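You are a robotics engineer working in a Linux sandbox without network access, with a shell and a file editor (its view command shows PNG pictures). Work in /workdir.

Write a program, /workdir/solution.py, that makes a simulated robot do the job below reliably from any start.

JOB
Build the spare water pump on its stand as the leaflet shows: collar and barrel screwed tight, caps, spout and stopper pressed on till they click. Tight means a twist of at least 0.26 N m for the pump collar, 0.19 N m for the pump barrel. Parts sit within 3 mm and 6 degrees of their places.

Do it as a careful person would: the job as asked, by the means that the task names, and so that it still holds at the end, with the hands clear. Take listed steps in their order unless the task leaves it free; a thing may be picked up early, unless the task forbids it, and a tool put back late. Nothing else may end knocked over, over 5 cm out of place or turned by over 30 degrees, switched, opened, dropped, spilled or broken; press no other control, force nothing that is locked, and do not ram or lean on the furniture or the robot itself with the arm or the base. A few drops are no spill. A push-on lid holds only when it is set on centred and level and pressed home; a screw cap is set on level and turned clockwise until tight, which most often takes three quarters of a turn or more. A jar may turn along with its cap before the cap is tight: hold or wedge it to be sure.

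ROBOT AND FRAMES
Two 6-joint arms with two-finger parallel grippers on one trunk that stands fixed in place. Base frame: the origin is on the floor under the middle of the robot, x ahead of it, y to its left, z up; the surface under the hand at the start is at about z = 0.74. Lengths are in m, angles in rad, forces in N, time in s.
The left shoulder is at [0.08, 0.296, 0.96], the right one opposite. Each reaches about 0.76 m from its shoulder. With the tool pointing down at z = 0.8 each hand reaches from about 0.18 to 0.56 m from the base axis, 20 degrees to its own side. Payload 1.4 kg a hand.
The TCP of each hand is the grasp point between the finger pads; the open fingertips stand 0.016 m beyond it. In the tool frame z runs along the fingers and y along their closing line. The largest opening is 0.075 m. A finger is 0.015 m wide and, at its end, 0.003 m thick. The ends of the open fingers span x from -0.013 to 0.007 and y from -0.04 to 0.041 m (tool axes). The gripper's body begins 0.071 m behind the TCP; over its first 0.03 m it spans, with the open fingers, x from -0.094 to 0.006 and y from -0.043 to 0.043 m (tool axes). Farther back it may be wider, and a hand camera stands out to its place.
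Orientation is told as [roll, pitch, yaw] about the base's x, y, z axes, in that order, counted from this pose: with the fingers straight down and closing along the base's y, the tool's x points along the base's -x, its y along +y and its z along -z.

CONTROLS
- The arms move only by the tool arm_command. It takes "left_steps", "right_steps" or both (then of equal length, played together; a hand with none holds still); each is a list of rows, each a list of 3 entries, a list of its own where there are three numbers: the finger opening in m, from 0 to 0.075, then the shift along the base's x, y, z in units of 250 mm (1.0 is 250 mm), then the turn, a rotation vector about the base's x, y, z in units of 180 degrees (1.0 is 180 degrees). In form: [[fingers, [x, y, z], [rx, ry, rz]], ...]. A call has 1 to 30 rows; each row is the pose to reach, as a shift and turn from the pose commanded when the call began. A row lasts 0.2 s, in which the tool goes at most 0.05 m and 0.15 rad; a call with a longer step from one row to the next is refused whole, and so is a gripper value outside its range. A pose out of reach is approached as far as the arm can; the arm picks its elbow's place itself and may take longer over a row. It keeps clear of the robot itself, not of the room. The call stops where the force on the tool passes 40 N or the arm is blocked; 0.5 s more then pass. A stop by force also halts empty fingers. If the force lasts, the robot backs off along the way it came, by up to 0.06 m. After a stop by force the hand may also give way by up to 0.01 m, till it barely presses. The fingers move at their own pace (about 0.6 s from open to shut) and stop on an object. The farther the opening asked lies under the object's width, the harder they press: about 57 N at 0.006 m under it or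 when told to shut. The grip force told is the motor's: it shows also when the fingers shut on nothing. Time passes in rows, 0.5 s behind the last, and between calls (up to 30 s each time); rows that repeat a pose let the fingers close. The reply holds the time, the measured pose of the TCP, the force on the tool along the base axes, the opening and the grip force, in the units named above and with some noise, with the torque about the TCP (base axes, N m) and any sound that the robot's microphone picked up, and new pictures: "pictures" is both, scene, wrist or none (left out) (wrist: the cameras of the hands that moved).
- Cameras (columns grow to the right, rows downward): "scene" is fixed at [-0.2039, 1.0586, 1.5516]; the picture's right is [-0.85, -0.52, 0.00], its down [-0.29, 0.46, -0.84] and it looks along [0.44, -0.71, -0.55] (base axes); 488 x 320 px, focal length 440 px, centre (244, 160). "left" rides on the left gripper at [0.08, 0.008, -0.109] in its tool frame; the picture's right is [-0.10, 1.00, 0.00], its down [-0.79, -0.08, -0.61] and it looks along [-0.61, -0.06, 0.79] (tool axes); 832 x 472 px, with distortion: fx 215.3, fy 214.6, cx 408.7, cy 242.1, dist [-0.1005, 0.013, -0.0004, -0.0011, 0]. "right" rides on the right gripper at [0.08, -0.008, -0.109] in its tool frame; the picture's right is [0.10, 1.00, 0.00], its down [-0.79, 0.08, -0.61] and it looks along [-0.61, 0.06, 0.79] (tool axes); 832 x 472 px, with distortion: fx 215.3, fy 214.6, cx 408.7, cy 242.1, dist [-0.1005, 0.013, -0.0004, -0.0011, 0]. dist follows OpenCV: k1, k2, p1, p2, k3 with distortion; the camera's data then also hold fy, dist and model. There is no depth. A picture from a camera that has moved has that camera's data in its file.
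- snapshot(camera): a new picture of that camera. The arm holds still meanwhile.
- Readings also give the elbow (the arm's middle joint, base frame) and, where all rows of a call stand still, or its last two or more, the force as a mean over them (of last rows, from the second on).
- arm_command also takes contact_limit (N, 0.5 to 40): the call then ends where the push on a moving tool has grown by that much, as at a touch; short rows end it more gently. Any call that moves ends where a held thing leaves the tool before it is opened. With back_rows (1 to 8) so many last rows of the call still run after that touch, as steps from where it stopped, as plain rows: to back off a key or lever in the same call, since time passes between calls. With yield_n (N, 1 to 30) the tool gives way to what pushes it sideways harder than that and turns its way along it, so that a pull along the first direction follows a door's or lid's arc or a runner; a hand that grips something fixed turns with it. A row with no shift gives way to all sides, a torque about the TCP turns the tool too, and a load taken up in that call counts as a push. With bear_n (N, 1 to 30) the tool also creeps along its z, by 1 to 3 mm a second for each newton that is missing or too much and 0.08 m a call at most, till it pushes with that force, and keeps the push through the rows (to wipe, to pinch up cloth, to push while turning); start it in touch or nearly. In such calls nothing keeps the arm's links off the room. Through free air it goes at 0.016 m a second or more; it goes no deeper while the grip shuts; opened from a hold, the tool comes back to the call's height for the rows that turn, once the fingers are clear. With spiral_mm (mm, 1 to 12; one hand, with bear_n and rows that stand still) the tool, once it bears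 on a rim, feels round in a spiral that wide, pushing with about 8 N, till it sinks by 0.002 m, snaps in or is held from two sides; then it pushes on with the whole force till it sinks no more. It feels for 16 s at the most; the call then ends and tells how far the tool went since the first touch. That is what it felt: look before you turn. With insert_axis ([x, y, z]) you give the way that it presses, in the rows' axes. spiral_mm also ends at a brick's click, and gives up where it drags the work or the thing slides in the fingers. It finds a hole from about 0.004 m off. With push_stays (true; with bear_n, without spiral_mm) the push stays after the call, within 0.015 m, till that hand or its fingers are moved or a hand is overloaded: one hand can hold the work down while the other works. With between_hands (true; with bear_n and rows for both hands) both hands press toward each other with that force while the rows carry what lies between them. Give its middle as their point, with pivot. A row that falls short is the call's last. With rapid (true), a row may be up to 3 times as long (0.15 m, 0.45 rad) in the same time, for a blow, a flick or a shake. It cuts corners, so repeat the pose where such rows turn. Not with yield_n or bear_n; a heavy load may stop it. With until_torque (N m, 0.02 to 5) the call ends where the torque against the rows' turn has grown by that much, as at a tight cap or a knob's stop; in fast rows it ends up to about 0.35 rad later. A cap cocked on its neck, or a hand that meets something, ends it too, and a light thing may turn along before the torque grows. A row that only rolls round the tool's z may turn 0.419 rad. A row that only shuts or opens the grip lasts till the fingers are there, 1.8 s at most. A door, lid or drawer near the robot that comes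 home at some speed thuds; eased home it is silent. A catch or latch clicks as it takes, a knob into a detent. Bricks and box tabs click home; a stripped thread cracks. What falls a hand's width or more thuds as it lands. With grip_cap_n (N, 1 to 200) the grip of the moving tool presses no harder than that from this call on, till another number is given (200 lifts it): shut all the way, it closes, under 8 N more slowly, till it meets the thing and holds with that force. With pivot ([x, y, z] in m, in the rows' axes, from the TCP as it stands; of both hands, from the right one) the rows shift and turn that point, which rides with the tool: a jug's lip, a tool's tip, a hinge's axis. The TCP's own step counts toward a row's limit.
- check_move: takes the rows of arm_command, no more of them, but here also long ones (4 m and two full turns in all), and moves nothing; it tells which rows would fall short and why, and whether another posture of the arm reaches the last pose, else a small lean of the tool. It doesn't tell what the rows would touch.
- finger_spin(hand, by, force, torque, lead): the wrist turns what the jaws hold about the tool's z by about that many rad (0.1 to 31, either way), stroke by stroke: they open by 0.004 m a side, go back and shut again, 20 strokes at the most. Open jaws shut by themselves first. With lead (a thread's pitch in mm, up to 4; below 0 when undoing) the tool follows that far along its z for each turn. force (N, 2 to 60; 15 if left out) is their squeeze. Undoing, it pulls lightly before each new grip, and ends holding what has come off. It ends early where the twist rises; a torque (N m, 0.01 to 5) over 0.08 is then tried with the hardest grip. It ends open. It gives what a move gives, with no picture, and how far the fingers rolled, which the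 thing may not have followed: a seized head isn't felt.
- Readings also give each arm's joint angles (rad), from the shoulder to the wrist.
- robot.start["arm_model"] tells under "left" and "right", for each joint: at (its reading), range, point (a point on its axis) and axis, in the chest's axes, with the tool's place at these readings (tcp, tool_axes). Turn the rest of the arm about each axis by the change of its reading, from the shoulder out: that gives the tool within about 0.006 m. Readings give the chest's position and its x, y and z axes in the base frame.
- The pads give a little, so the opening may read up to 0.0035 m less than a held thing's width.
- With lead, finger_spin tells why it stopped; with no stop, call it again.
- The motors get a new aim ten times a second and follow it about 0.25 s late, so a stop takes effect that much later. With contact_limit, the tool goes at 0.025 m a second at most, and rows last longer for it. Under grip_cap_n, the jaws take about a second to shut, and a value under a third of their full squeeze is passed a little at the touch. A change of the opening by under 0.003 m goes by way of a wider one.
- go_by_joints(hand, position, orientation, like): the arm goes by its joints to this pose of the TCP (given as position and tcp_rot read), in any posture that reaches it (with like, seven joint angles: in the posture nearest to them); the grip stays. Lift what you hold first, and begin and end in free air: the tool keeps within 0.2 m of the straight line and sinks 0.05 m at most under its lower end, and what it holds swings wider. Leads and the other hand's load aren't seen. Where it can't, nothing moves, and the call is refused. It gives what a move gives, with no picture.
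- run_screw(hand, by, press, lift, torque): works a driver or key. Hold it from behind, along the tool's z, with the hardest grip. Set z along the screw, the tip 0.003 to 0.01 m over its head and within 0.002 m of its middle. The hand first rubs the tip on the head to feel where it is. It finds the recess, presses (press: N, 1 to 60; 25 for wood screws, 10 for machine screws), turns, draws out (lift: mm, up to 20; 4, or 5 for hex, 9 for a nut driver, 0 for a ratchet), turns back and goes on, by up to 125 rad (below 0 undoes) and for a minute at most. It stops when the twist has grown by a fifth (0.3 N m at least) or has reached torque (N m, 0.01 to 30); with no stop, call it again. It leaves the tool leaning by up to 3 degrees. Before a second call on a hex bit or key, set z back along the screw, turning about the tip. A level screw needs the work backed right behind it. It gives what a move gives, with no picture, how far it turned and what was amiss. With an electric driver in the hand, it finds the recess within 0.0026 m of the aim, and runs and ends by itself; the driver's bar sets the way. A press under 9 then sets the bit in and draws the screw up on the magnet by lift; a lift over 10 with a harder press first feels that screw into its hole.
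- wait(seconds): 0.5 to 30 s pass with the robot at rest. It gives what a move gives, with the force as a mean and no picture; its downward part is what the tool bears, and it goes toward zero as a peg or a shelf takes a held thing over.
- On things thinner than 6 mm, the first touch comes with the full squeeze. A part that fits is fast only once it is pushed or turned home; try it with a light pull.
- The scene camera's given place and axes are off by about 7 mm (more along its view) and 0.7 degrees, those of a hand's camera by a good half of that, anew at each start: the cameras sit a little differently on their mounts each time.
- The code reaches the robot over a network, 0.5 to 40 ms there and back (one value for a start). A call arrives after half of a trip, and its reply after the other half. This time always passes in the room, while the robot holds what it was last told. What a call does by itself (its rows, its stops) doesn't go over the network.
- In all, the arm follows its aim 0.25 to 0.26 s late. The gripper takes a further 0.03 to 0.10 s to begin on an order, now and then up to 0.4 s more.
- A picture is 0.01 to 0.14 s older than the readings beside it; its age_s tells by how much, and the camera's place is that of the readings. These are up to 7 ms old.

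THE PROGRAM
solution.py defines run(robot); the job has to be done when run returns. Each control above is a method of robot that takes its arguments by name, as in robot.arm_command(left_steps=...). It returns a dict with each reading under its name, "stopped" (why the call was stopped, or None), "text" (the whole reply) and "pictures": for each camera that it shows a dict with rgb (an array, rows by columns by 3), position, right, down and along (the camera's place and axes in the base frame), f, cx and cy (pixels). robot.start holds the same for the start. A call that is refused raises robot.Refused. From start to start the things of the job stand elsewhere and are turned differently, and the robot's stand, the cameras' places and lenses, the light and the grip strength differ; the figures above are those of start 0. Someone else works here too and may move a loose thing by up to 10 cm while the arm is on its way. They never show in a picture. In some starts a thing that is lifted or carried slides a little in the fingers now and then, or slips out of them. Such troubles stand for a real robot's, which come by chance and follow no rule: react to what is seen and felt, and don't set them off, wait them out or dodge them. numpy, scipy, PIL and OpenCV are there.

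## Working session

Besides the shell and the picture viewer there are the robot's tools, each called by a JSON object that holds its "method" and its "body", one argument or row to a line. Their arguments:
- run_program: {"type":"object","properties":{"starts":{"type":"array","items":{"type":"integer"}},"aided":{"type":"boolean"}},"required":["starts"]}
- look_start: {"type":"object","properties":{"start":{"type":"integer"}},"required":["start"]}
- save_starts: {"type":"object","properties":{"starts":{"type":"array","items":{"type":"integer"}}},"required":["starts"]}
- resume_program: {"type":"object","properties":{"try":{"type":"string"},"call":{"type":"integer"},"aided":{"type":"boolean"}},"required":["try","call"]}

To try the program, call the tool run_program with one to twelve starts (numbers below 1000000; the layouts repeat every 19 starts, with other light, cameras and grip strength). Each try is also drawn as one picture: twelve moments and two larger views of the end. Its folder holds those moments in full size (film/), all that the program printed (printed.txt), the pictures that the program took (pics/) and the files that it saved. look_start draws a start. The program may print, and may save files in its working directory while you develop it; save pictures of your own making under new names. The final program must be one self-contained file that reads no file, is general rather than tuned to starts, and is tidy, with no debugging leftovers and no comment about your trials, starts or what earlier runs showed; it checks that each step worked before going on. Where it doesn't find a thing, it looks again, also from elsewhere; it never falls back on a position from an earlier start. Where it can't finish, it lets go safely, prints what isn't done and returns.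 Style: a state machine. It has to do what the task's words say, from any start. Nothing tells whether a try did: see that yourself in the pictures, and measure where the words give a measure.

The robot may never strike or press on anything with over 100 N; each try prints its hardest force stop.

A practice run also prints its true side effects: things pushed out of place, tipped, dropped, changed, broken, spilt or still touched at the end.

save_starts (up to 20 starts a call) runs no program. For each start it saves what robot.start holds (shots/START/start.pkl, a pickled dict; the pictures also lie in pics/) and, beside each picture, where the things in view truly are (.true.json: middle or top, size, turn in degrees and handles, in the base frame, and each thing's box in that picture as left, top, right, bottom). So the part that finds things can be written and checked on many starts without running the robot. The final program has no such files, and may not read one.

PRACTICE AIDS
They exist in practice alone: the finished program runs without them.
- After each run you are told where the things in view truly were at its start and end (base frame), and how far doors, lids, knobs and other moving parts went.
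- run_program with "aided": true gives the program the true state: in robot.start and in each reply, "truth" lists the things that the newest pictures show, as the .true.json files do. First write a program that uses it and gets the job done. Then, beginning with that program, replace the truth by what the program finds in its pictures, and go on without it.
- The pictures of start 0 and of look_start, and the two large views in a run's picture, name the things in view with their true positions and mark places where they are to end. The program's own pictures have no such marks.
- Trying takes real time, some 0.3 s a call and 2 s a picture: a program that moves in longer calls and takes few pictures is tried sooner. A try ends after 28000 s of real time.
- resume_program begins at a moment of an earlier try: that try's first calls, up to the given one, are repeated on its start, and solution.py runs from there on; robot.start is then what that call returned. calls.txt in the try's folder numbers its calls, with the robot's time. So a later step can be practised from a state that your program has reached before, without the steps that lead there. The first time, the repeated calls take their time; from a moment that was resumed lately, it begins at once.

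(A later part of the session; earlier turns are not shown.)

```bash
cd /workdir; ls; ls src dev ck runs; wc -l src/* dev/*.py; cat src/10_geometry.py src/20_parts.py
```

```text
ck
dev
pics
runs
shots
solution.py
src
start0
tab.py
v
ck:
c2.pkl
c3.pkl
c4.pkl
collar.pkl

dev:
__pycache__
basic.py
cal1.pkl
cal1.py
cal2.pkl
cal2.py
cal3.py
cam.py
fing.pkl
fitter.py
id1.py
id2.py
kin.py
lab.py
plot.py
shapefit.py
shapes.py
t1.py
t2.py
t3.py
t4.py
t5.py
t6.py
t7.py
t8.py
truth.py
views0.pkl

runs:
002_start1
003_start0
004_start0
005_start0
006_start0
008_start0
009_start0
010_start0
010_start1
011_start0
012_start0
013_start0
014_start0
014_start1
015_start0
016_start0
017_start0
018_start0
019_start0

src:
10_geometry.py
20_parts.py
30_vision.py
40_arm.py
50_hand.py
  197 src/10_geometry.py
   50 src/20_parts.py
  283 src/30_vision.py
  107 src/40_arm.py
  130 src/50_hand.py
   23 dev/basic.py
   51 dev/cal1.py
   47 dev/cal2.py
   41 dev/cal3.py
   18 dev/cam.py
  115 dev/fitter.py
   23 dev/id1.py
   15 dev/id2.py
   36 dev/kin.py
  144 dev/lab.py
   17 dev/plot.py
   34 dev/shapefit.py
   34 dev/shapes.py
   21 dev/t1.py
   11 dev/t2.py
   34 dev/t3.py
   13 dev/t4.py
   11 dev/t5.py
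   20 dev/t6.py
   26 dev/t7.py
   41 dev/t8.py
    7 dev/truth.py
 1549 total
import os

for _name in ("OMP_NUM_THREADS", "OPENBLAS_NUM_THREADS"):
    os.environ.setdefault(_name, "1")

import cv2
import numpy as np
from scipy.spatial import ConvexHull

MM = 0.001
DEG = np.pi / 180
UP = np.array([0.0, 0.0, 1.0])


# ---------------------------------------------------------------- poses

def turn(w):
    return cv2.Rodrigues(np.asarray(w, float))[0]


def rotvec(R):
    w = np.array([R[2, 1] - R[1, 2], R[0, 2] - R[2, 0], R[1, 0] - R[0, 1]]) / 2
    sine, cosine = np.linalg.norm(w), (np.trace(R) - 1) / 2
    if cosine < -0.99:
        return cv2.Rodrigues(np.ascontiguousarray(R))[0].ravel()
    return w * np.arctan2(sine, cosine) / max(sine, 1e-12)


def pose(R=None, t=(0, 0, 0)):
    T = np.eye(4)
    if R is not None:
        T[:3, :3] = R
    T[:3, 3] = t
    return T


def shift(x=0.0, y=0.0, z=0.0):
    return pose(t=(x, y, z))


def inverse(T):
    return pose(T[:3, :3].T, -T[:3, :3].T @ T[:3, 3])


def carry(T, points):
    return np.asarray(points, float) @ T[:3, :3].T + T[:3, 3]


def about(point, w):
    """The motion that turns by the rotation vector w about a point."""
    R = turn(w)
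    return pose(R, point - R @ point)


def unit(v):
    return v / np.maximum(np.linalg.norm(v, axis=-1, keepdims=True), 1e-12)


def swing(a, b):
    """The shortest rotation vector that takes direction a to direction b."""
    w = np.cross(a, b)
    return unit(w) * np.arctan2(np.linalg.norm(w), np.dot(a, b))


def wrap(angle):
    return (angle + np.pi) % (2 * np.pi) - np.pi


def heading(v):
    return np.arctan2(v[1], v[0])


def tilt(T):
    return np.arccos(np.clip(T[2, 2], -1, 1))


def adjoint(T):
    """Takes a small motion (shift, turn) in the frame T to the base frame."""
    A = np.zeros((6, 6))
    A[:3, :3] = A[3:, 3:] = T[:3, :3]
    A[:3, 3:] = np.cross(T[:3, 3], T[:3, :3].T).T
    return A


def hand_axes(yaw, pitch=0.0, roll=0.0):
    """Tool axes in the robot's roll, pitch and yaw; a negative pitch points the fingers ahead."""
    return turn([0, 0, yaw]) @ turn([0, pitch, 0]) @ turn([roll, 0, 0]) @ np.diag([-1.0, 1, -1])


# ---------------------------------------------------------------- solids

class Lathe:
    """A turned solid. The profile (r, z in mm) runs outward along the foot, up, and back in."""

    def __init__(self, profile, place=None, rims=True, tint=None):
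        self.corners = np.array(profile, float) * MM
        self.sides = np.roll(self.corners, -1, 0) - self.corners
        self.normals = unit(self.sides[:, ::-1] * [1, -1])
        self.place = np.eye(4) if place is None else place
        self.rims, self.tint = rims, tint
        r, z = self.corners.T
        self.hull = carry(self.place, [(x * r.max(), y * r.max(), h) for x in (-1, 1) for y in (-1, 1)
                                       for h in (z.min(), z.max())])

    def contour(self, eye, step):
        """Points, tangents and outward directions of the edges seen from eye, unhidden or not."""
        eye = carry(inverse(self.place), eye)
        reach, bearing = np.hypot(eye[0], eye[1]) + 1e-9, heading(eye)
        found = [np.zeros((0, 7))]
        for i, (r, z) in enumerate(self.corners):
            before, after = self.normals[i - 1], self.normals[i]
            bend = np.arctan2(before[0] * after[1] - before[1] * after[0], before @ after)
            if self.rims and r > 0.1 * MM and bend > 0.05:
                a = np.linspace(0, 2 * np.pi, max(12, int(2 * np.pi * r / step)), endpoint=False)
                seen = [n[0] * (reach * np.cos(a - bearing) - r) + n[1] * (eye[2] - z) > 0
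                        for n in (before, after)]
                crease = seen[0] & seen[1] & (bend > 1.2) & (before[0] + after[0] < 0)
                out = before + after
                rows = np.column_stack([a, r + 0 * a, z + 0 * a, 0 * a, 0 * a, out[0] + 0 * a,
                                        np.where(crease, 0, out[1])])
                found.append(rows[(seen[0] != seen[1]) | crease])
            count = int(round(np.linalg.norm(self.sides[i]) / step))
            if after[0] > 0.1 and count:
                cosine = (after[0] * r + after[1] * (z - eye[2])) / (after[0] * reach)
                if abs(cosine) < 1:
                    line = self.corners[i] + (np.arange(count)[:, None] + 0.5) / count * self.sides[i]
                    for a in (bearing + np.arccos(cosine), bearing - np.arccos(cosine)):
                        found.append(np.column_stack([np.full(count, a), line,
                                                      np.tile([*self.sides[i], *after], (count, 1))]))
        rows = np.vstack(found)
        radial = np.column_stack([np.cos(rows[:, 0]), np.sin(rows[:, 0]), 0 * rows[:, 0]])
        points, along, out = (radial * rows[:, k:k + 1] + UP * rows[:, k + 1:k + 2] for k in (1, 3, 5))
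        along = np.where(along.any(1)[:, None], unit(along), np.cross(UP, radial))
        R = self.place[:3, :3]
        return carry(self.place, points), along @ R.T, out @ R.T

    def hit(self, start, way):
        """How far each ray goes before it meets the surface."""
        p, d = carry(inverse(self.place), start), way @ self.place[:3, :3]
        dd, pd, pp = ((u[:, :2] * v[:, :2]).sum(1)[:, None] for u, v in ((d, d), (p, d), (p, p)))
        (r, z), (dr, dz) = self.corners.T, self.sides.T
        with np.errstate(all="ignore"):
            level = (z - p[:, 2:]) / d[:, 2:]
            radius = np.sqrt(dd * level ** 2 + 2 * pd * level + pp)
            hits = [np.where((dz == 0) & ((radius - r) * (radius - r - dr) < 0), level, np.inf)]
            u, w = r + dr / dz * (p[:, 2:] - z), dr / dz * d[:, 2:]
            a, b = dd - w * w, pd - u * w
            root = np.sqrt(b * b - a * (pp - u * u))
            for t in ((-b - root) / a, (-b + root) / a):
                share = (p[:, 2:] + t * d[:, 2:] - z) / dz
                hits.append(np.where((share > 0) & (share < 1) & (r + dr / 2 > 0), t, np.inf))
        hits = np.hstack(hits)
        return np.where(hits > 0.6 * MM, hits, np.inf).min(1)


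class Block:
    """A convex solid given by its corners in mm. If lengthwise, its cuts across z make no outline."""

    def __init__(self, corners, tint=None, spacing=1, lengthwise=False):
        self.hull = np.array(corners, float) * MM
        hull = ConvexHull(self.hull)
        self.planes, self.tint, self.spacing = hull.equations, tint, spacing
        self.edges = [(np.delete(hull.simplices[i], k), i, j) for i, row in enumerate(hull.neighbors)
                      for k, j in enumerate(row) if i < j]
        if lengthwise:
            self.edges = [edge for edge in self.edges if np.ptp(self.hull[edge[0], 2]) or self.hull[edge[0][0], 2] > 0]

    def contour(self, eye, step):
        seen = self.planes[:, :3] @ eye + self.planes[:, 3] > 0
        found = [np.zeros((0, 9))]
        for ends, i, j in self.edges:
            a, b = self.hull[ends]
            count = int(np.linalg.norm(b - a) / step / self.spacing)
            if seen[i] != seen[j] and count:
                line = a + (np.arange(count)[:, None] + 0.5) / count * (b - a)
                out = self.planes[i, :3] + self.planes[j, :3]
                found.append(np.hstack([line, np.tile([*unit(b - a), *out], (count, 1))]))
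        return np.split(np.vstack(found), 3, axis=1)

    def hit(self, start, way):
        outside, rate = start @ self.planes[:, :3].T + self.planes[:, 3], way @ self.planes[:, :3].T
        t = -outside / np.where(np.abs(rate) < 1e-9, 1e-9, rate)
        enter = np.where(rate <= -1e-9, t, 0).max(1)
        leave = np.where(rate > -1e-9, t, np.inf).min(1)
        return np.where(leave > enter + 0.6 * MM, enter, np.inf)


def slab(x, y, height, **options):
    return Block([(i * x, j * y, z) for i in (-1, 1) for j in (-1, 1) for z in (0, height)], **options)


def pipe(path, radius):
    """Short cylinders along a path (mm)."""
    path = np.array(path, float)
    return [Lathe([(0, 0), (radius, 0), (radius, length), (0, length)],
                  pose(turn(swing(UP, unit(b - a))), a * MM), rims=False)
            for a, b in zip(path, path[1:]) for length in [np.linalg.norm(b - a)]]


# ---------------------------------------------------------------- the kit

LIGHT, DARK, BLUE = (0.33, 0.33, 0.33), (-0.33, -0.33, -0.33), (-0.7, 0.0, 0.8)
SPOUT_SOCKET, VENT_SOCKET = shift(0, -40 * MM, 13.6 * MM), shift(0, 38.4 * MM, 13.6 * MM)


def cup(radius, height, hole=0.0, floor=0.0, chamfer=1.2):
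    """A round part with a chamfered top, and a hole that goes down to `floor`."""
    inside = [(hole, height), (hole, floor), (0, floor)] if hole else [(0, height)]
    outside = [(0, 0), (radius, 0), (radius, height - chamfer), (radius - chamfer, height)]
    return [(hole, 0)] + outside[1:] + inside[:1] if hole and not floor else outside + inside


def spout_solids():
    """The spout stands on its plug and points along -y."""
    bend = [(9.7 * np.cos(a), 49 + 9.7 * np.sin(a)) for a in np.linspace(0, np.pi / 2, 4)]
    path = [(0, 0, 27)] + [(0, y - 9.7, z) for y, z in bend] + [(0, -60.6 - y, z) for y, z in bend[::-1]]
    return pipe(path + [(0, -70.3, 44)], 5.1) + [
        Lathe([(0, 0), (5, 0), (5, 13.3), (8, 13.3), (8, 27), (0, 27)]),
        Lathe([(0, 30.5), (6.5, 30.5), (6.5, 44), (0, 44)], shift(0, -70.3 * MM), tint=BLUE)]


def finger_solids(gap):
    """Both fingers in the tool's frame. Each level is (z, back edge, inner face, outer face)."""
    levels = [(15.9, -5, 0.3, 2.7), (-12, -32.3, 0.7, 7.8), (-36, -59.2, 1.5, 17.5)]
    return [Block([(x, side * (gap / 2 / MM + y), z) for z, back, inner, outer in pair
                   for x, y in ((6, inner), (6, outer), (back, inner), (back + 0.6 * (outer - 2.7), 0.86 * outer))],
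                  lengthwise=True)
            for side in (1, -1) for pair in zip(levels, levels[1:])]


SHAPES = {
    "stand": ([Lathe([(19, 11), (24, 11), (24, 63.1), (30.2, 63.1), (30.2, 66.1), (24.1, 66.1), (24.1, 89), (23, 90), (19, 90)]),
               slab(69.6, 59.3, 11, tint=DARK)], (-0.5, 0.1, 0.7)),
    "seal": ([Lathe([(12.7, 0), (18, 0), (18, 8.8), (23.7, 8.8), (23.7, 10.8), (12.7, 10.8)])], (0.8, 0.0, -0.7)),
    "tube": ([Lathe([(0, 0), (7.6, 0), (7.6, 70), (13.6, 70), (13.6, 73.5), (10.6, 73.5), (10.6, 83.5), (7.3, 83.5), (7.3, 74), (0, 74)])], LIGHT),
    "pin": ([Lathe(cup(6.5, 18, chamfer=1.2))], (0.9, -0.5, -0.4)),
    "spring": ([Lathe(cup(16.3, 34.3, 14.4, chamfer=0.4))], LIGHT),
    "bellows": ([Lathe(cup(20.1, 39.7, chamfer=1.8))], LIGHT),
    "plunger": ([Lathe([(0, 0), (23.5, 0), (23.5, 8.8), (16.8, 8.8), (16.8, 39.2), (16.2, 39.8), (0, 39.8)])], BLUE),
    "collar": ([Lathe([(25, 0), (28.5, 0), (28.5, 19.5), (27.7, 20.3), (23.8, 20.3), (23.8, 28.9), (23.2, 29.5), (20.9, 29.5), (20.9, 19.4), (8.1, 19.4), (8.1, 16.4), (25, 16.4)]),
                Lathe(cup(8.5, 20, 5.4, 2, 0.5), SPOUT_SOCKET), Lathe(cup(6.9, 20, 3.8, 2, 0.5), VENT_SOCKET)], LIGHT),
    "valve cap": ([Lathe(cup(13.4, 22.9, 2.2, 13, 1.0))], (-0.7, 0.9, -0.2)),
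    "barrel": ([Lathe([(25, 0), (27.6, 0), (27.6, 48.5), (26.1, 50), (17.4, 50), (17.4, 46.5), (25, 46.5)])], LIGHT),
    "push cap": ([Lathe([(0, 0), (21.5, 0), (21.5, 13), (18, 16.6), (0, 16.6)])], (-0.6, -0.4, 1.0)),
    "spout": (spout_solids(), LIGHT),
    "stopper": ([Lathe([(0, 0), (3.3, 0), (3.3, 8.7), (6.8, 8.7), (6.8, 22.2), (5, 24), (0, 24)])], (0.5, 0.4, -0.9)),
}
```

```bash
cd /workdir; cat src/30_vision.py
```

```text
# ---------------------------------------------------------------- estimation

class Belief:
    """A Kalman filter over the poses of all frames and the errors of both arms."""

    def __init__(self):
        self.spread = np.zeros((0, 0))
        self.members = []

    def add(self, member, sigma):
        size = len(self.spread)
        member.belief, member.slot = self, slice(size, size + len(sigma))
        self.members.append(member)
        self.spread = np.pad(self.spread, (0, len(sigma)))
        self.forget(member, sigma)

    def forget(self, member, sigma):
        self.spread[member.slot, :] = self.spread[:, member.slot] = 0
        self.loosen(member, sigma)

    def loosen(self, member, sigma):
        self.spread[member.slot, member.slot] += np.diag(np.square(sigma))

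    def fade(self, frame, share, sigma):
        """Keep only a share of what is known about a small pose error that changes as things move."""
        frame.local = pose(turn(share * rotvec(frame.local[:3, :3])), share * frame.local[:3, 3])
        self.spread[frame.slot, :] *= share
        self.spread[:, frame.slot] *= share
        self.loosen(frame, sigma * np.sqrt(1 - share ** 2))

    def nudge(self, step):
        for member in self.members:
            member.nudge(step[member.slot])

    def solve(self, information, pull, moved):
        """The total change of the state, given evidence taken after a change of `moved`."""
        system = np.eye(len(moved)) + information @ self.spread
        return self.spread @ np.linalg.solve(system, pull + information @ moved)

    def learn(self, information):
        spread = np.linalg.solve(np.eye(len(self.spread)) + self.spread @ information, self.spread)
        self.spread = (spread + spread.T) / 2


def doubt(across, along=None, lean=0.0, spin=0.0):
    """Standard deviations of a frame (mm, degrees): across and along its z, leaning, spinning."""
    along = across if along is None else along
    return np.array([across * MM, across * MM, along * MM, lean * DEG, lean * DEG, spin * DEG])


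class Frame:
    """A pose in the belief, relative to a parent frame or to the base."""

    def __init__(self, belief, parent=None, local=None, sigma=np.zeros(6)):
        self.parent, self.local = parent, np.eye(4) if local is None else local
        belief.add(self, sigma)

    def put(self, parent, local, sigma):
        self.parent, self.local = parent, local
        self.belief.forget(self, sigma)

    def attach(self, parent, sigma):
        """Give the frame a new parent without moving it."""
        self.put(parent, inverse(parent.pose()) @ self.pose() if parent else self.pose(), sigma)

    def nudge(self, step):
        self.local = self.local @ pose(turn(step[3:]), step[:3])

    def pose(self):
        return self.parent.pose() @ self.local if self.parent else self.local

    def place(self):
        return self.pose()[:3, 3]

    def rates(self):
        """How the frame moves in the base frame as the belief's state changes."""
        rates = self.parent.rates() if self.parent else np.zeros((6, len(self.belief.spread)))
        rates[:, self.slot] += adjoint(self.pose())
        return rates


class Body(Frame):
    """A frame with a shape and a colour."""

    def __init__(self, belief, name, solids, tint, parent=None):
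        super().__init__(belief, parent)
        self.name, self.tint, self.known = name, tint, False
        self.shape(solids)

    def shape(self, solids):
        self.solids = solids
        corners = np.vstack([solid.hull for solid in solids])
        self.middle = (corners.min(0) + corners.max(0)) / 2
        self.size = np.linalg.norm(corners - self.middle, axis=1).max()


# ---------------------------------------------------------------- pictures

def camera_pose(picture):
    u, _, v = np.linalg.svd(np.column_stack([picture[key] for key in ("right", "down", "along")]))
    return pose(u @ v, picture["position"])


class Outline:
    """Visible edge points of a body: in space, in the picture, their normals and colour weights."""

    def __init__(self, points, pixels, normals, tints, total):
        self.points, self.pixels, self.normals, self.tints, self.total = points, pixels, normals, tints, total

    def __len__(self):
        return len(self.points)


class View:
    """One picture and the frame of the camera that took it."""

    MARGIN = 64

    def __init__(self, picture, camera):
        self.image = picture["rgb"].astype(np.float32)
        self.camera = camera
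        self.focal = np.array([picture["f"], picture.get("fy", picture["f"])])
        self.centre = np.array([picture["cx"], picture["cy"]])
        self.lens = np.array(picture.get("dist", np.zeros(5)), float)
        self.slopes = {}

    def local_pixels(self, p):
        x, y = (p[..., k] / np.maximum(p[..., 2], MM) for k in (0, 1))
        k1, k2, p1, p2, _ = self.lens
        r2 = x * x + y * y
        k = 1 + k1 * r2 + k2 * r2 * r2
        return np.stack([x * k + 2 * p1 * x * y + p2 * (r2 + 2 * x * x),
                         y * k + p1 * (r2 + 2 * y * y) + 2 * p2 * x * y], -1) * self.focal + self.centre

    def pixels(self, points):
        return self.local_pixels(carry(inverse(self.camera.pose()), points))

    def covers(self, points, border=5):
        p = carry(inverse(self.camera.pose()), points)
        pixels = self.local_pixels(p)
        inside = ((pixels > border) & (pixels < np.array(self.image.shape[1::-1]) - 1 - border)).all(-1)
        return inside & (p[..., 2] > 0.02) & (np.hypot(p[..., 0], p[..., 1]) < 2.2 * p[..., 2])

    def colours(self, pixels, image=None):
        pixels = pixels.astype(np.float32)
        return cv2.remap(self.image if image is None else image, pixels[..., 0], pixels[..., 1],
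                         cv2.INTER_CUBIC, borderMode=cv2.BORDER_REPLICATE)

    def hidden(self, points, bodies):
        """Which points lie behind any of the bodies."""
        way = self.camera.place() - points
        length = np.linalg.norm(way, axis=1)
        way, hidden = unit(way), np.zeros(len(points), bool)
        for body in bodies:
            T = body.pose()
            offset = carry(T, body.middle) - points
            nearest = np.clip((offset * way).sum(1), 0, length)[:, None] * way
            near = (np.linalg.norm(offset - nearest, axis=1) < body.size) & ~hidden
            if near.any():
                start, ray = carry(inverse(T), points[near]), way[near] @ T[:3, :3]
                hidden[near] = np.min([solid.hit(start, ray) for solid in body.solids], axis=0) < length[near]
        return hidden

    def outline(self, body, others=(), spacing=2.5):
        T, eye = body.pose(), self.camera.place()
        step = spacing * max(np.linalg.norm(carry(T, body.middle) - eye), 0.08) / self.focal[0]
        pieces = [solid.contour(carry(inverse(T), eye), step) for solid in body.solids]
        tints = np.vstack([np.tile(body.tint if solid.tint is None else solid.tint, (len(piece[0]), 1))
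                           for solid, piece in zip(body.solids, pieces)])
        points, along, out = (np.vstack(column) @ T[:3, :3].T for column in zip(*pieces))
        points += T[:3, 3]
        keep = ~self.hidden(points, [body])
        total = keep.sum()
        keep &= self.covers(points) & (np.linalg.norm(np.cross(along, unit(eye - points)), axis=1) > 0.25)
        keep[keep] = ~self.hidden(points[keep], [other for other in others if other is not body])
        points, along, out = points[keep], along[keep], out[keep]
        pixels = self.pixels(points)
        normals = unit(self.pixels(points + 1e-4 * along) - pixels)[:, ::-1] * [1, -1]
        normals *= np.sign(((self.pixels(points + 1e-4 * out) - pixels) * normals).sum(1))[:, None]
        return Outline(points, pixels, normals, tints[keep], total)

    def edges(self, outline, reach):
        """For each outline point the offset (pixels) and strength of the likeliest edge along its normal."""
        steps = np.arange(-reach - 1, reach + 1.01, 0.5)
        across = steps[None, :, None] * outline.normals[:, None]
        sideways = outline.normals[:, ::-1] * [1, -1]
        colours = sum(self.colours((outline.pixels + k * sideways)[:, None] + across) for k in (-1, 0, 1)) / 3
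        level = (colours * outline.tints[:, None]).sum(2)
        fall = level[:, :-2] - level[:, 2:]
        fall = np.maximum(fall, -0.15 * fall)
        peak = (fall[:, 1:-1] >= fall[:, :-2]) & (fall[:, 1:-1] >= fall[:, 2:])
        merit = peak * np.sqrt(fall[:, 1:-1]) * np.exp(-0.5 * (steps[2:-2] / (0.8 * reach)) ** 2)
        best, rows = merit.argmax(1) + 1, np.arange(len(outline))
        a, b, c = (fall[rows, best + k] for k in (-1, 0, 1))
        offset = steps[1:-1][best] + np.clip(0.25 * (a - c) / np.minimum(a - 2 * b + c, -1e-6), -0.25, 0.25)
        return offset, b * (merit.max(1) > 0)

    def slope(self, tint):
        """The direction in which a tint fades, at each pixel; short where there is no clear edge."""
        if tint not in self.slopes:
            level = cv2.GaussianBlur(self.image @ np.float32(tint), (0, 0), 0.8)
            slope = np.dstack([cv2.Sobel(level, -1, 1, 0), cv2.Sobel(level, -1, 0, 1)]) / -8
            slope /= np.sqrt((slope ** 2).sum(2, keepdims=True) + 3.0 ** 2)
            self.slopes[tint] = np.pad(slope, [(self.MARGIN,) * 2] * 2 + [(0, 0)])
        return self.slopes[tint]

    def matches(self, outline, reach):
        """How well the outline fits the picture (up to 1) for each shift of up to `reach` pixels."""
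        score = np.zeros((2 * reach + 1,) * 2, np.float32)
        pick = np.unique(np.linspace(0, len(outline) - 1, 150).astype(int))
        for (u, v), normal, tint in zip(np.rint(outline.pixels[pick]).astype(int) + self.MARGIN,
                                        outline.normals[pick].astype(np.float32), outline.tints[pick]):
            window = self.slope(tuple(tint))[v - reach:v + reach + 1, u - reach:u + reach + 1]
            score += np.maximum(window @ normal, 0) ** 3
        return score / len(pick)

    def levers(self, points, directions):
        """Pixels that each point goes along its direction for a small motion in the base frame."""
        pixels = self.pixels(points)
        gain = np.stack([((self.pixels(points + 1e-6 * axis) - pixels) * directions).sum(1) / 1e-6
                         for axis in np.eye(3)], 1)
        return np.hstack([gain, np.cross(points, gain)])

    def relative_rates(self, body):
        return body.rates() - self.camera.rates()

    def locate(self, body, others, least=0.25):
        """Look for the body's outline as far off as the belief allows, and move the belief there."""
        outline = self.outline(body, others)
        if len(outline) < max(12, 0.2 * outline.total):
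            return None
        belief = body.belief
        rates = self.levers(np.tile(outline.points.mean(0), (2, 1)), np.eye(2)) @ self.relative_rates(body)
        spread = rates @ belief.spread @ rates.T + np.eye(2)
        reach = int(min(self.MARGIN, 3.5 * np.sqrt(spread.diagonal().max()) + 1))
        shifts = np.dstack(np.meshgrid(*[np.arange(-reach, reach + 1)] * 2))
        distance = (shifts @ np.linalg.inv(spread) * shifts).sum(2)
        score = self.matches(outline, reach)
        best = np.unravel_index((score - 0.008 * distance).argmax(), score.shape)
        if score[best] < least:
            return False
        if reach > 6:
            information = rates.T @ rates / 1.5 ** 2
            belief.nudge(belief.solve(information, rates.T @ shifts[best] / 1.5 ** 2, np.zeros(rates.shape[1])))
            belief.learn(information)
        return True

    def evidence(self, body, others, reach):
        """What the edges near the body's outline say: information, pull, and the share that agrees."""
        outline = self.outline(body, others)
        if len(outline) < 8:
            return 0, 0, 0.0
        offset, strength = self.edges(outline, reach)
        weight = np.minimum(strength / 15, 1) ** 2 / (1 + (offset / (0.3 * reach)) ** 2) ** 2 / 0.5 ** 2
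        middle = outline.points.mean(0)
        rates = adjoint(pose(t=-middle)) @ self.relative_rates(body)
        levers = np.column_stack([self.levers(outline.points, outline.normals) @ adjoint(pose(t=middle)),
                                  np.ones(len(outline))])
        information, pull = levers.T @ (levers * weight[:, None]), levers.T @ (weight * offset)
        # No outline is trusted beyond a slight shift, turn and swelling of all its edges.
        blur = 0.15 * np.linalg.norm(middle - self.camera.place()) / self.focal[0]
        slack = np.array([blur] * 3 + [max(0.1 * DEG, blur / body.size)] * 3 + [0.15]) ** 2
        damp = np.linalg.inv(np.eye(7) + information * slack)
        agreed = np.mean((np.abs(offset) < 1) & (strength > 4))
        return rates.T @ (damp @ information)[:6, :6] @ rates, rates.T @ (damp @ pull)[:6], agreed

    def fit(self, bodies, others):
        """Bring the belief in line with the bodies' outlines; tells how much of each agrees."""
        belief = self.camera.belief
        moved, agreed = np.zeros(len(belief.spread)), {}
        for reach in (4, 3, 2.5, 2, 1.5):
            information, pull = np.zeros_like(belief.spread), np.zeros_like(moved)
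            for body in bodies:
                more, harder, agreed[body] = self.evidence(body, others, reach)
                if reach > 2 or agreed[body] > 0.35:
                    information, pull = information + more, pull + harder
            total = belief.solve(information, pull, moved)
            belief.nudge(total - moved)
            moved = total
        belief.learn(information)
        return agreed
```

```bash
cd /workdir; cat src/40_arm.py src/50_hand.py
```

```text
# ---------------------------------------------------------------- arms

class Kinematics:
    """Closed-form kinematics of one arm. Joints: base, shoulder, elbow, wrist pitch, wrist yaw, roll."""

    UPPER, FORE, CRANK, WRIST, HAND, OFFSET = 0.264, 0.2523, 0.2402, 0.0741, 0.166, 0.044

    def __init__(self, model, chest):
        self.sign = -model["axis"][0][2]
        self.base = np.array([*model["point"][0][:2], model["point"][1][2]]) + chest
        self.low, self.high = np.delete(np.array(model["range"]), 2, 0).T
        self.low[2] = self.CRANK + 0.1

    def plane(self, base_angle):
        a = -self.sign * base_angle
        out, side = np.array([np.cos(a), np.sin(a), 0]), np.array([-np.sin(a), np.cos(a), 0])
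        return side, lambda lean: np.sin(lean) * out + np.cos(lean) * UP

    def chain(self, q):
        """A point on each joint's axis, the axes, and the pose of the tool."""
        side, way = self.plane(q[0])
        shoulder = self.base + 0.02 * way(np.pi / 2)
        elbow = shoulder + self.UPPER * way(q[1])
        wrist = elbow + self.FORE * way(q[1] + q[2] - self.CRANK)
        lean, yaw = q[1] + q[2] + q[3], self.sign * (q[4] - np.pi / 2)
        knuckle = wrist + self.WRIST * way(lean)
        z = way(lean) * np.cos(yaw) + side * np.sin(yaw)
        x = turn(-self.sign * q[5] * z) @ way(lean + np.pi / 2)
        tool = pose(np.column_stack([x, np.cross(z, x), z]), knuckle + self.HAND * z + self.OFFSET * x)
        axes = [-self.sign * UP, side, side, side, -self.sign * way(lean + np.pi / 2), -self.sign * z]
        return np.array([self.base, shoulder, elbow, wrist, knuckle, knuckle]), np.array(axes), tool

    def forward(self, q):
        return self.chain(q)[2]

    def joints(self, T):
        """Joint angles for a pose of the tool; beyond its reach the arm is stretched toward it."""
        x, z = T[:3, 0], T[:3, 2]
        knuckle = T[:3, 3] - self.HAND * z - self.OFFSET * x - self.base
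        base = -self.sign * heading(knuckle)
        side, way = self.plane(base)
        lean = np.arctan2(z @ way(np.pi / 2), z[2]) % (2 * np.pi)
        wrist = knuckle - self.WRIST * way(lean)
        out, up = wrist @ way(np.pi / 2) - 0.02, wrist[2]
        bend = np.arccos(np.clip((out ** 2 + up ** 2 - self.UPPER ** 2 - self.FORE ** 2)
                                 / (2 * self.UPPER * self.FORE), -1, 1))
        shoulder = np.arctan2(out, up) - np.arctan2(self.FORE * np.sin(bend), self.UPPER + self.FORE * np.cos(bend))
        front = way(lean + np.pi / 2)
        return np.array([base, shoulder, bend + self.CRANK, lean - shoulder - bend - self.CRANK,
                         np.pi / 2 + self.sign * np.arcsin(np.clip(z @ side, -1, 1)),
                         -self.sign * np.arctan2(x @ np.cross(z, front), x @ front)])

    def room(self, T):
        """How far (rad) the nearest joint is from its end at this pose; negative if out of reach."""
        q = self.joints(T)
        return min((q - self.low).min(), (self.high - q).min())


class ArmError:
    """Where the tool truly is for given readings: a skewed mount, joint offsets and sag, all learned."""

    SIGMA = np.array([0.01] * 3 + [0.025] * 2 + [0.02, 0.025, 0.025, 0.05, 0.05, 0.04] + [0.001, 0.002, 0.005, 0.02])
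    MASSES = (1.5, 1.0, 0.5, 0.9)

    def __init__(self, belief, kinematics):
        self.kinematics, self.values = kinematics, np.zeros(len(self.SIGMA))
        self.read = self.cached = None
        belief.add(self, self.SIGMA)

    def nudge(self, step):
        self.values, self.cached = self.values + step, None

    def note(self, read):
        self.read, self.cached = read, None

    def correct(self, read):
        """The true pose for a pose as read, and how it moves with each error."""
        points, axes, tool = self.kinematics.chain(self.kinematics.joints(read))
        weights = [(points[1] + points[2]) / 2, (points[2] + points[3]) / 2, points[4], points[4] + 0.07 * tool[:3, 2]]
        sag = np.array([sum(-9.8 * mass * np.cross(at - points[j], UP) @ axes[j]
                            for mass, at in zip(self.MASSES[j - 1:], weights[j - 1:])) for j in (1, 2, 3, 4)])
        angles = self.values[3:11] + np.r_[0, 0, 0, sag * self.values[11:], 0]
        motion, twists = pose(t=self.values[:3]), []
        for point, axis, angle in zip([points[0], points[0], *points], [*np.eye(3)[:2], *axes], angles):
            moved = motion[:3, :3] @ axis
            twists.append(np.r_[np.cross(carry(motion, point), moved), moved])
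            motion = motion @ about(point, axis * angle)
        twists = np.array(twists).T
        return motion @ read, np.hstack([np.eye(6)[:, :3], twists, twists[:, 3:7] * sag])

    def reading_for(self, true):
        read = true
        for _ in range(5):
            read = read @ inverse(self.correct(read)[0]) @ true
        return read

    def pose(self):
        self.cached = self.cached or self.correct(self.read)
        return self.cached[0]

    def rates(self):
        self.pose()
        rates = np.zeros((6, len(self.belief.spread)))
        rates[:, self.slot] = self.cached[1]
        return rates


class Arm:
    """One arm: its frames in the belief, and its moves. Poses given to it are true poses of the tool."""

    OPEN = 0.075
    SHAKE = np.array([0.006, 0.02, -0.02, 0.018, 0.016, 0.012])

    def __init__(self, cell, side):
        start = cell.robot.start
        self.cell, self.side, self.opening = cell, side, self.OPEN
        self.kinematics = Kinematics(start["arm_model"][side], start["chest position"])
        self.error = ArmError(cell.belief, self.kinematics)
        self.tool = Frame(cell.belief, self.error)
        self.read, self.gap = np.eye(4), self.OPEN
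        self.fingers = Body(cell.belief, side + " fingers", finger_solids(self.gap), DARK, self.tool)
        self.note(start)
        self.aim, self.lag = self.read, np.zeros(6)
        self.mount = inverse(self.read) @ camera_pose(start["pictures"][side])
        self.camera = Frame(cell.belief, self.tool, self.mount, doubt(3, 3, 0.35, 0.35))

    def note(self, reply):
        roll, pitch, yaw = reply[self.side + "_tcp_rot"]
        self.moved_to(pose(hand_axes(yaw, pitch, roll), reply[self.side + "_position"]))
        self.gap = reply[self.side + "_finger_gap"]
        self.fingers.shape(finger_solids(self.gap))
        self.force = np.array(reply[self.side + "_contact_force"])
        self.torque = np.array(reply[self.side + "_wrist_torque"])

    def moved_to(self, read):
        change = inverse(self.read) @ read
        moved = np.linalg.norm(change[:3, 3]) / 0.1 + np.linalg.norm(rotvec(change[:3, :3])) / 0.5
        self.read = read
        self.error.note(read)
        if moved > 0.01:
            self.cell.belief.fade(self.tool, np.exp(-moved), doubt(0.6, 0.6, 0.1, 0.15))

    def pose(self):
        return self.tool.pose()

    def reading_for(self, true):
        return self.error.reading_for(true @ inverse(self.tool.local))

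    def call(self, aims, **options):
        """Send the arm through poses as its motors read them."""
        rows = [[self.opening, list((T[:3, 3] - self.aim[:3, 3]) / 0.25),
                 list(rotvec(T[:3, :3] @ self.aim[:3, :3].T) / np.pi)] for T in aims]
        reply = self.cell.note(self.cell.robot.arm_command(**{self.side + "_steps": rows}, **options))
        reply["cut"] = bool(reply["stopped"]) or "out of reach" in reply["text"]
        self.aim = self.read if reply["cut"] else aims[-1]
        return reply

    def route(self, start, goal, stride=0.045):
        """Rows that swing round the arm's base from one pose to another."""
        base, q = self.kinematics.base, [self.kinematics.joints(T) for T in (start, goal)]
        polar = [np.array([heading(p), np.hypot(p[0], p[1]), p[2]]) for T in (start, goal) for p in [T[:3, 3] - base]]

        def between(share):
            bearing, radius, height = polar[0] + share * (polar[1] - polar[0])
            return pose(self.kinematics.forward(q[0] + share * (q[1] - q[0]))[:3, :3],
                        base + [radius * np.cos(bearing), radius * np.sin(bearing), height])

        fine = [between(share) for share in np.linspace(0, 1, 9)]
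        count = max(max(np.linalg.norm(step[:3, 3]) / stride, np.linalg.norm(rotvec(step[:3, :3])) / 0.135)
                    for a, b in zip(fine, fine[1:]) for step in [inverse(a) @ b])
        return [between(share) for share in np.linspace(0, 1, int(8 * count) + 2)[1:-1]] + [goal]

    def line(self, start, goal, stride=0.045, twist=0.135):
        step, spin = goal[:3, 3] - start[:3, 3], rotvec(goal[:3, :3] @ start[:3, :3].T)
        count = int(max(np.linalg.norm(step) / stride, np.linalg.norm(spin) / twist)) + 1
        return [pose(turn(spin * k / count) @ start[:3, :3], start[:3, 3] + step * k / count)
                for k in range(1, count + 1)]

    def follow(self, aims, **options):
        aims = [T for a, b in zip([self.aim] + aims, aims) for T in self.line(a, b, 0.048, 0.145)]
        for first in range(0, len(aims), 20):
            reply = self.call(aims[first:first + 20], **options)
            if reply["cut"]:
                break
        return reply

    def travel(self, *goals):
        aims = [self.aim]
        for goal in goals:
            aims += self.route(aims[-1], self.reading_for(goal))
        return self.follow(aims[1:])

    def shaken(self, aim, strength=1.0):
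        """Rows that rock all joints about a pose, ever less, so that friction leaves them in the middle."""
        q = self.kinematics.joints(aim)
        return [self.kinematics.forward(q + strength * self.SHAKE * (-1) ** (i // 2) * (1 - i // 2 / 6))
                for i in range(12)] + [aim]

    def settle(self, goal, within=0.6 * MM, tries=3):
        for _ in range(tries):
            wanted = self.reading_for(goal)
            aim = pose(turn(self.lag[3:]) @ wanted[:3, :3], wanted[:3, 3] + self.lag[:3])
            self.follow(self.line(self.aim, aim, 0.02)[:-1] + self.shaken(aim))
            lag = np.r_[aim[:3, 3] - self.read[:3, 3], rotvec(aim[:3, :3] @ self.read[:3, :3].T)]
            self.lag = self.lag + 0.7 * (lag - self.lag)
            miss = wanted[:3, 3] - self.read[:3, 3]
            if np.linalg.norm(miss * [1, 1, 0.4]) < within:
                return True
        return False

    def grip(self, opening, rows=4, **options):
        self.opening = opening
        return self.call([self.aim] * rows, **options)

    def look(self):
        return self.view(self.cell.note(self.cell.robot.snapshot(camera=self.side)))

    def view(self, reply):
        picture = reply["pictures"][self.side]
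        self.moved_to(camera_pose(picture) @ inverse(self.mount))
        return View(picture, self.camera)


class Cell:
    def __init__(self, robot):
        self.robot, self.belief = robot, Belief()
        self.arms = {side: Arm(self, side) for side in ("left", "right")}
        self.parts = {name: Body(self.belief, name, solids, tint) for name, (solids, tint) in SHAPES.items()}

    def note(self, reply):
        for arm in self.arms.values():
            if arm.side + "_position" in reply:
                arm.note(reply)
        self.reply = reply
        return reply
```

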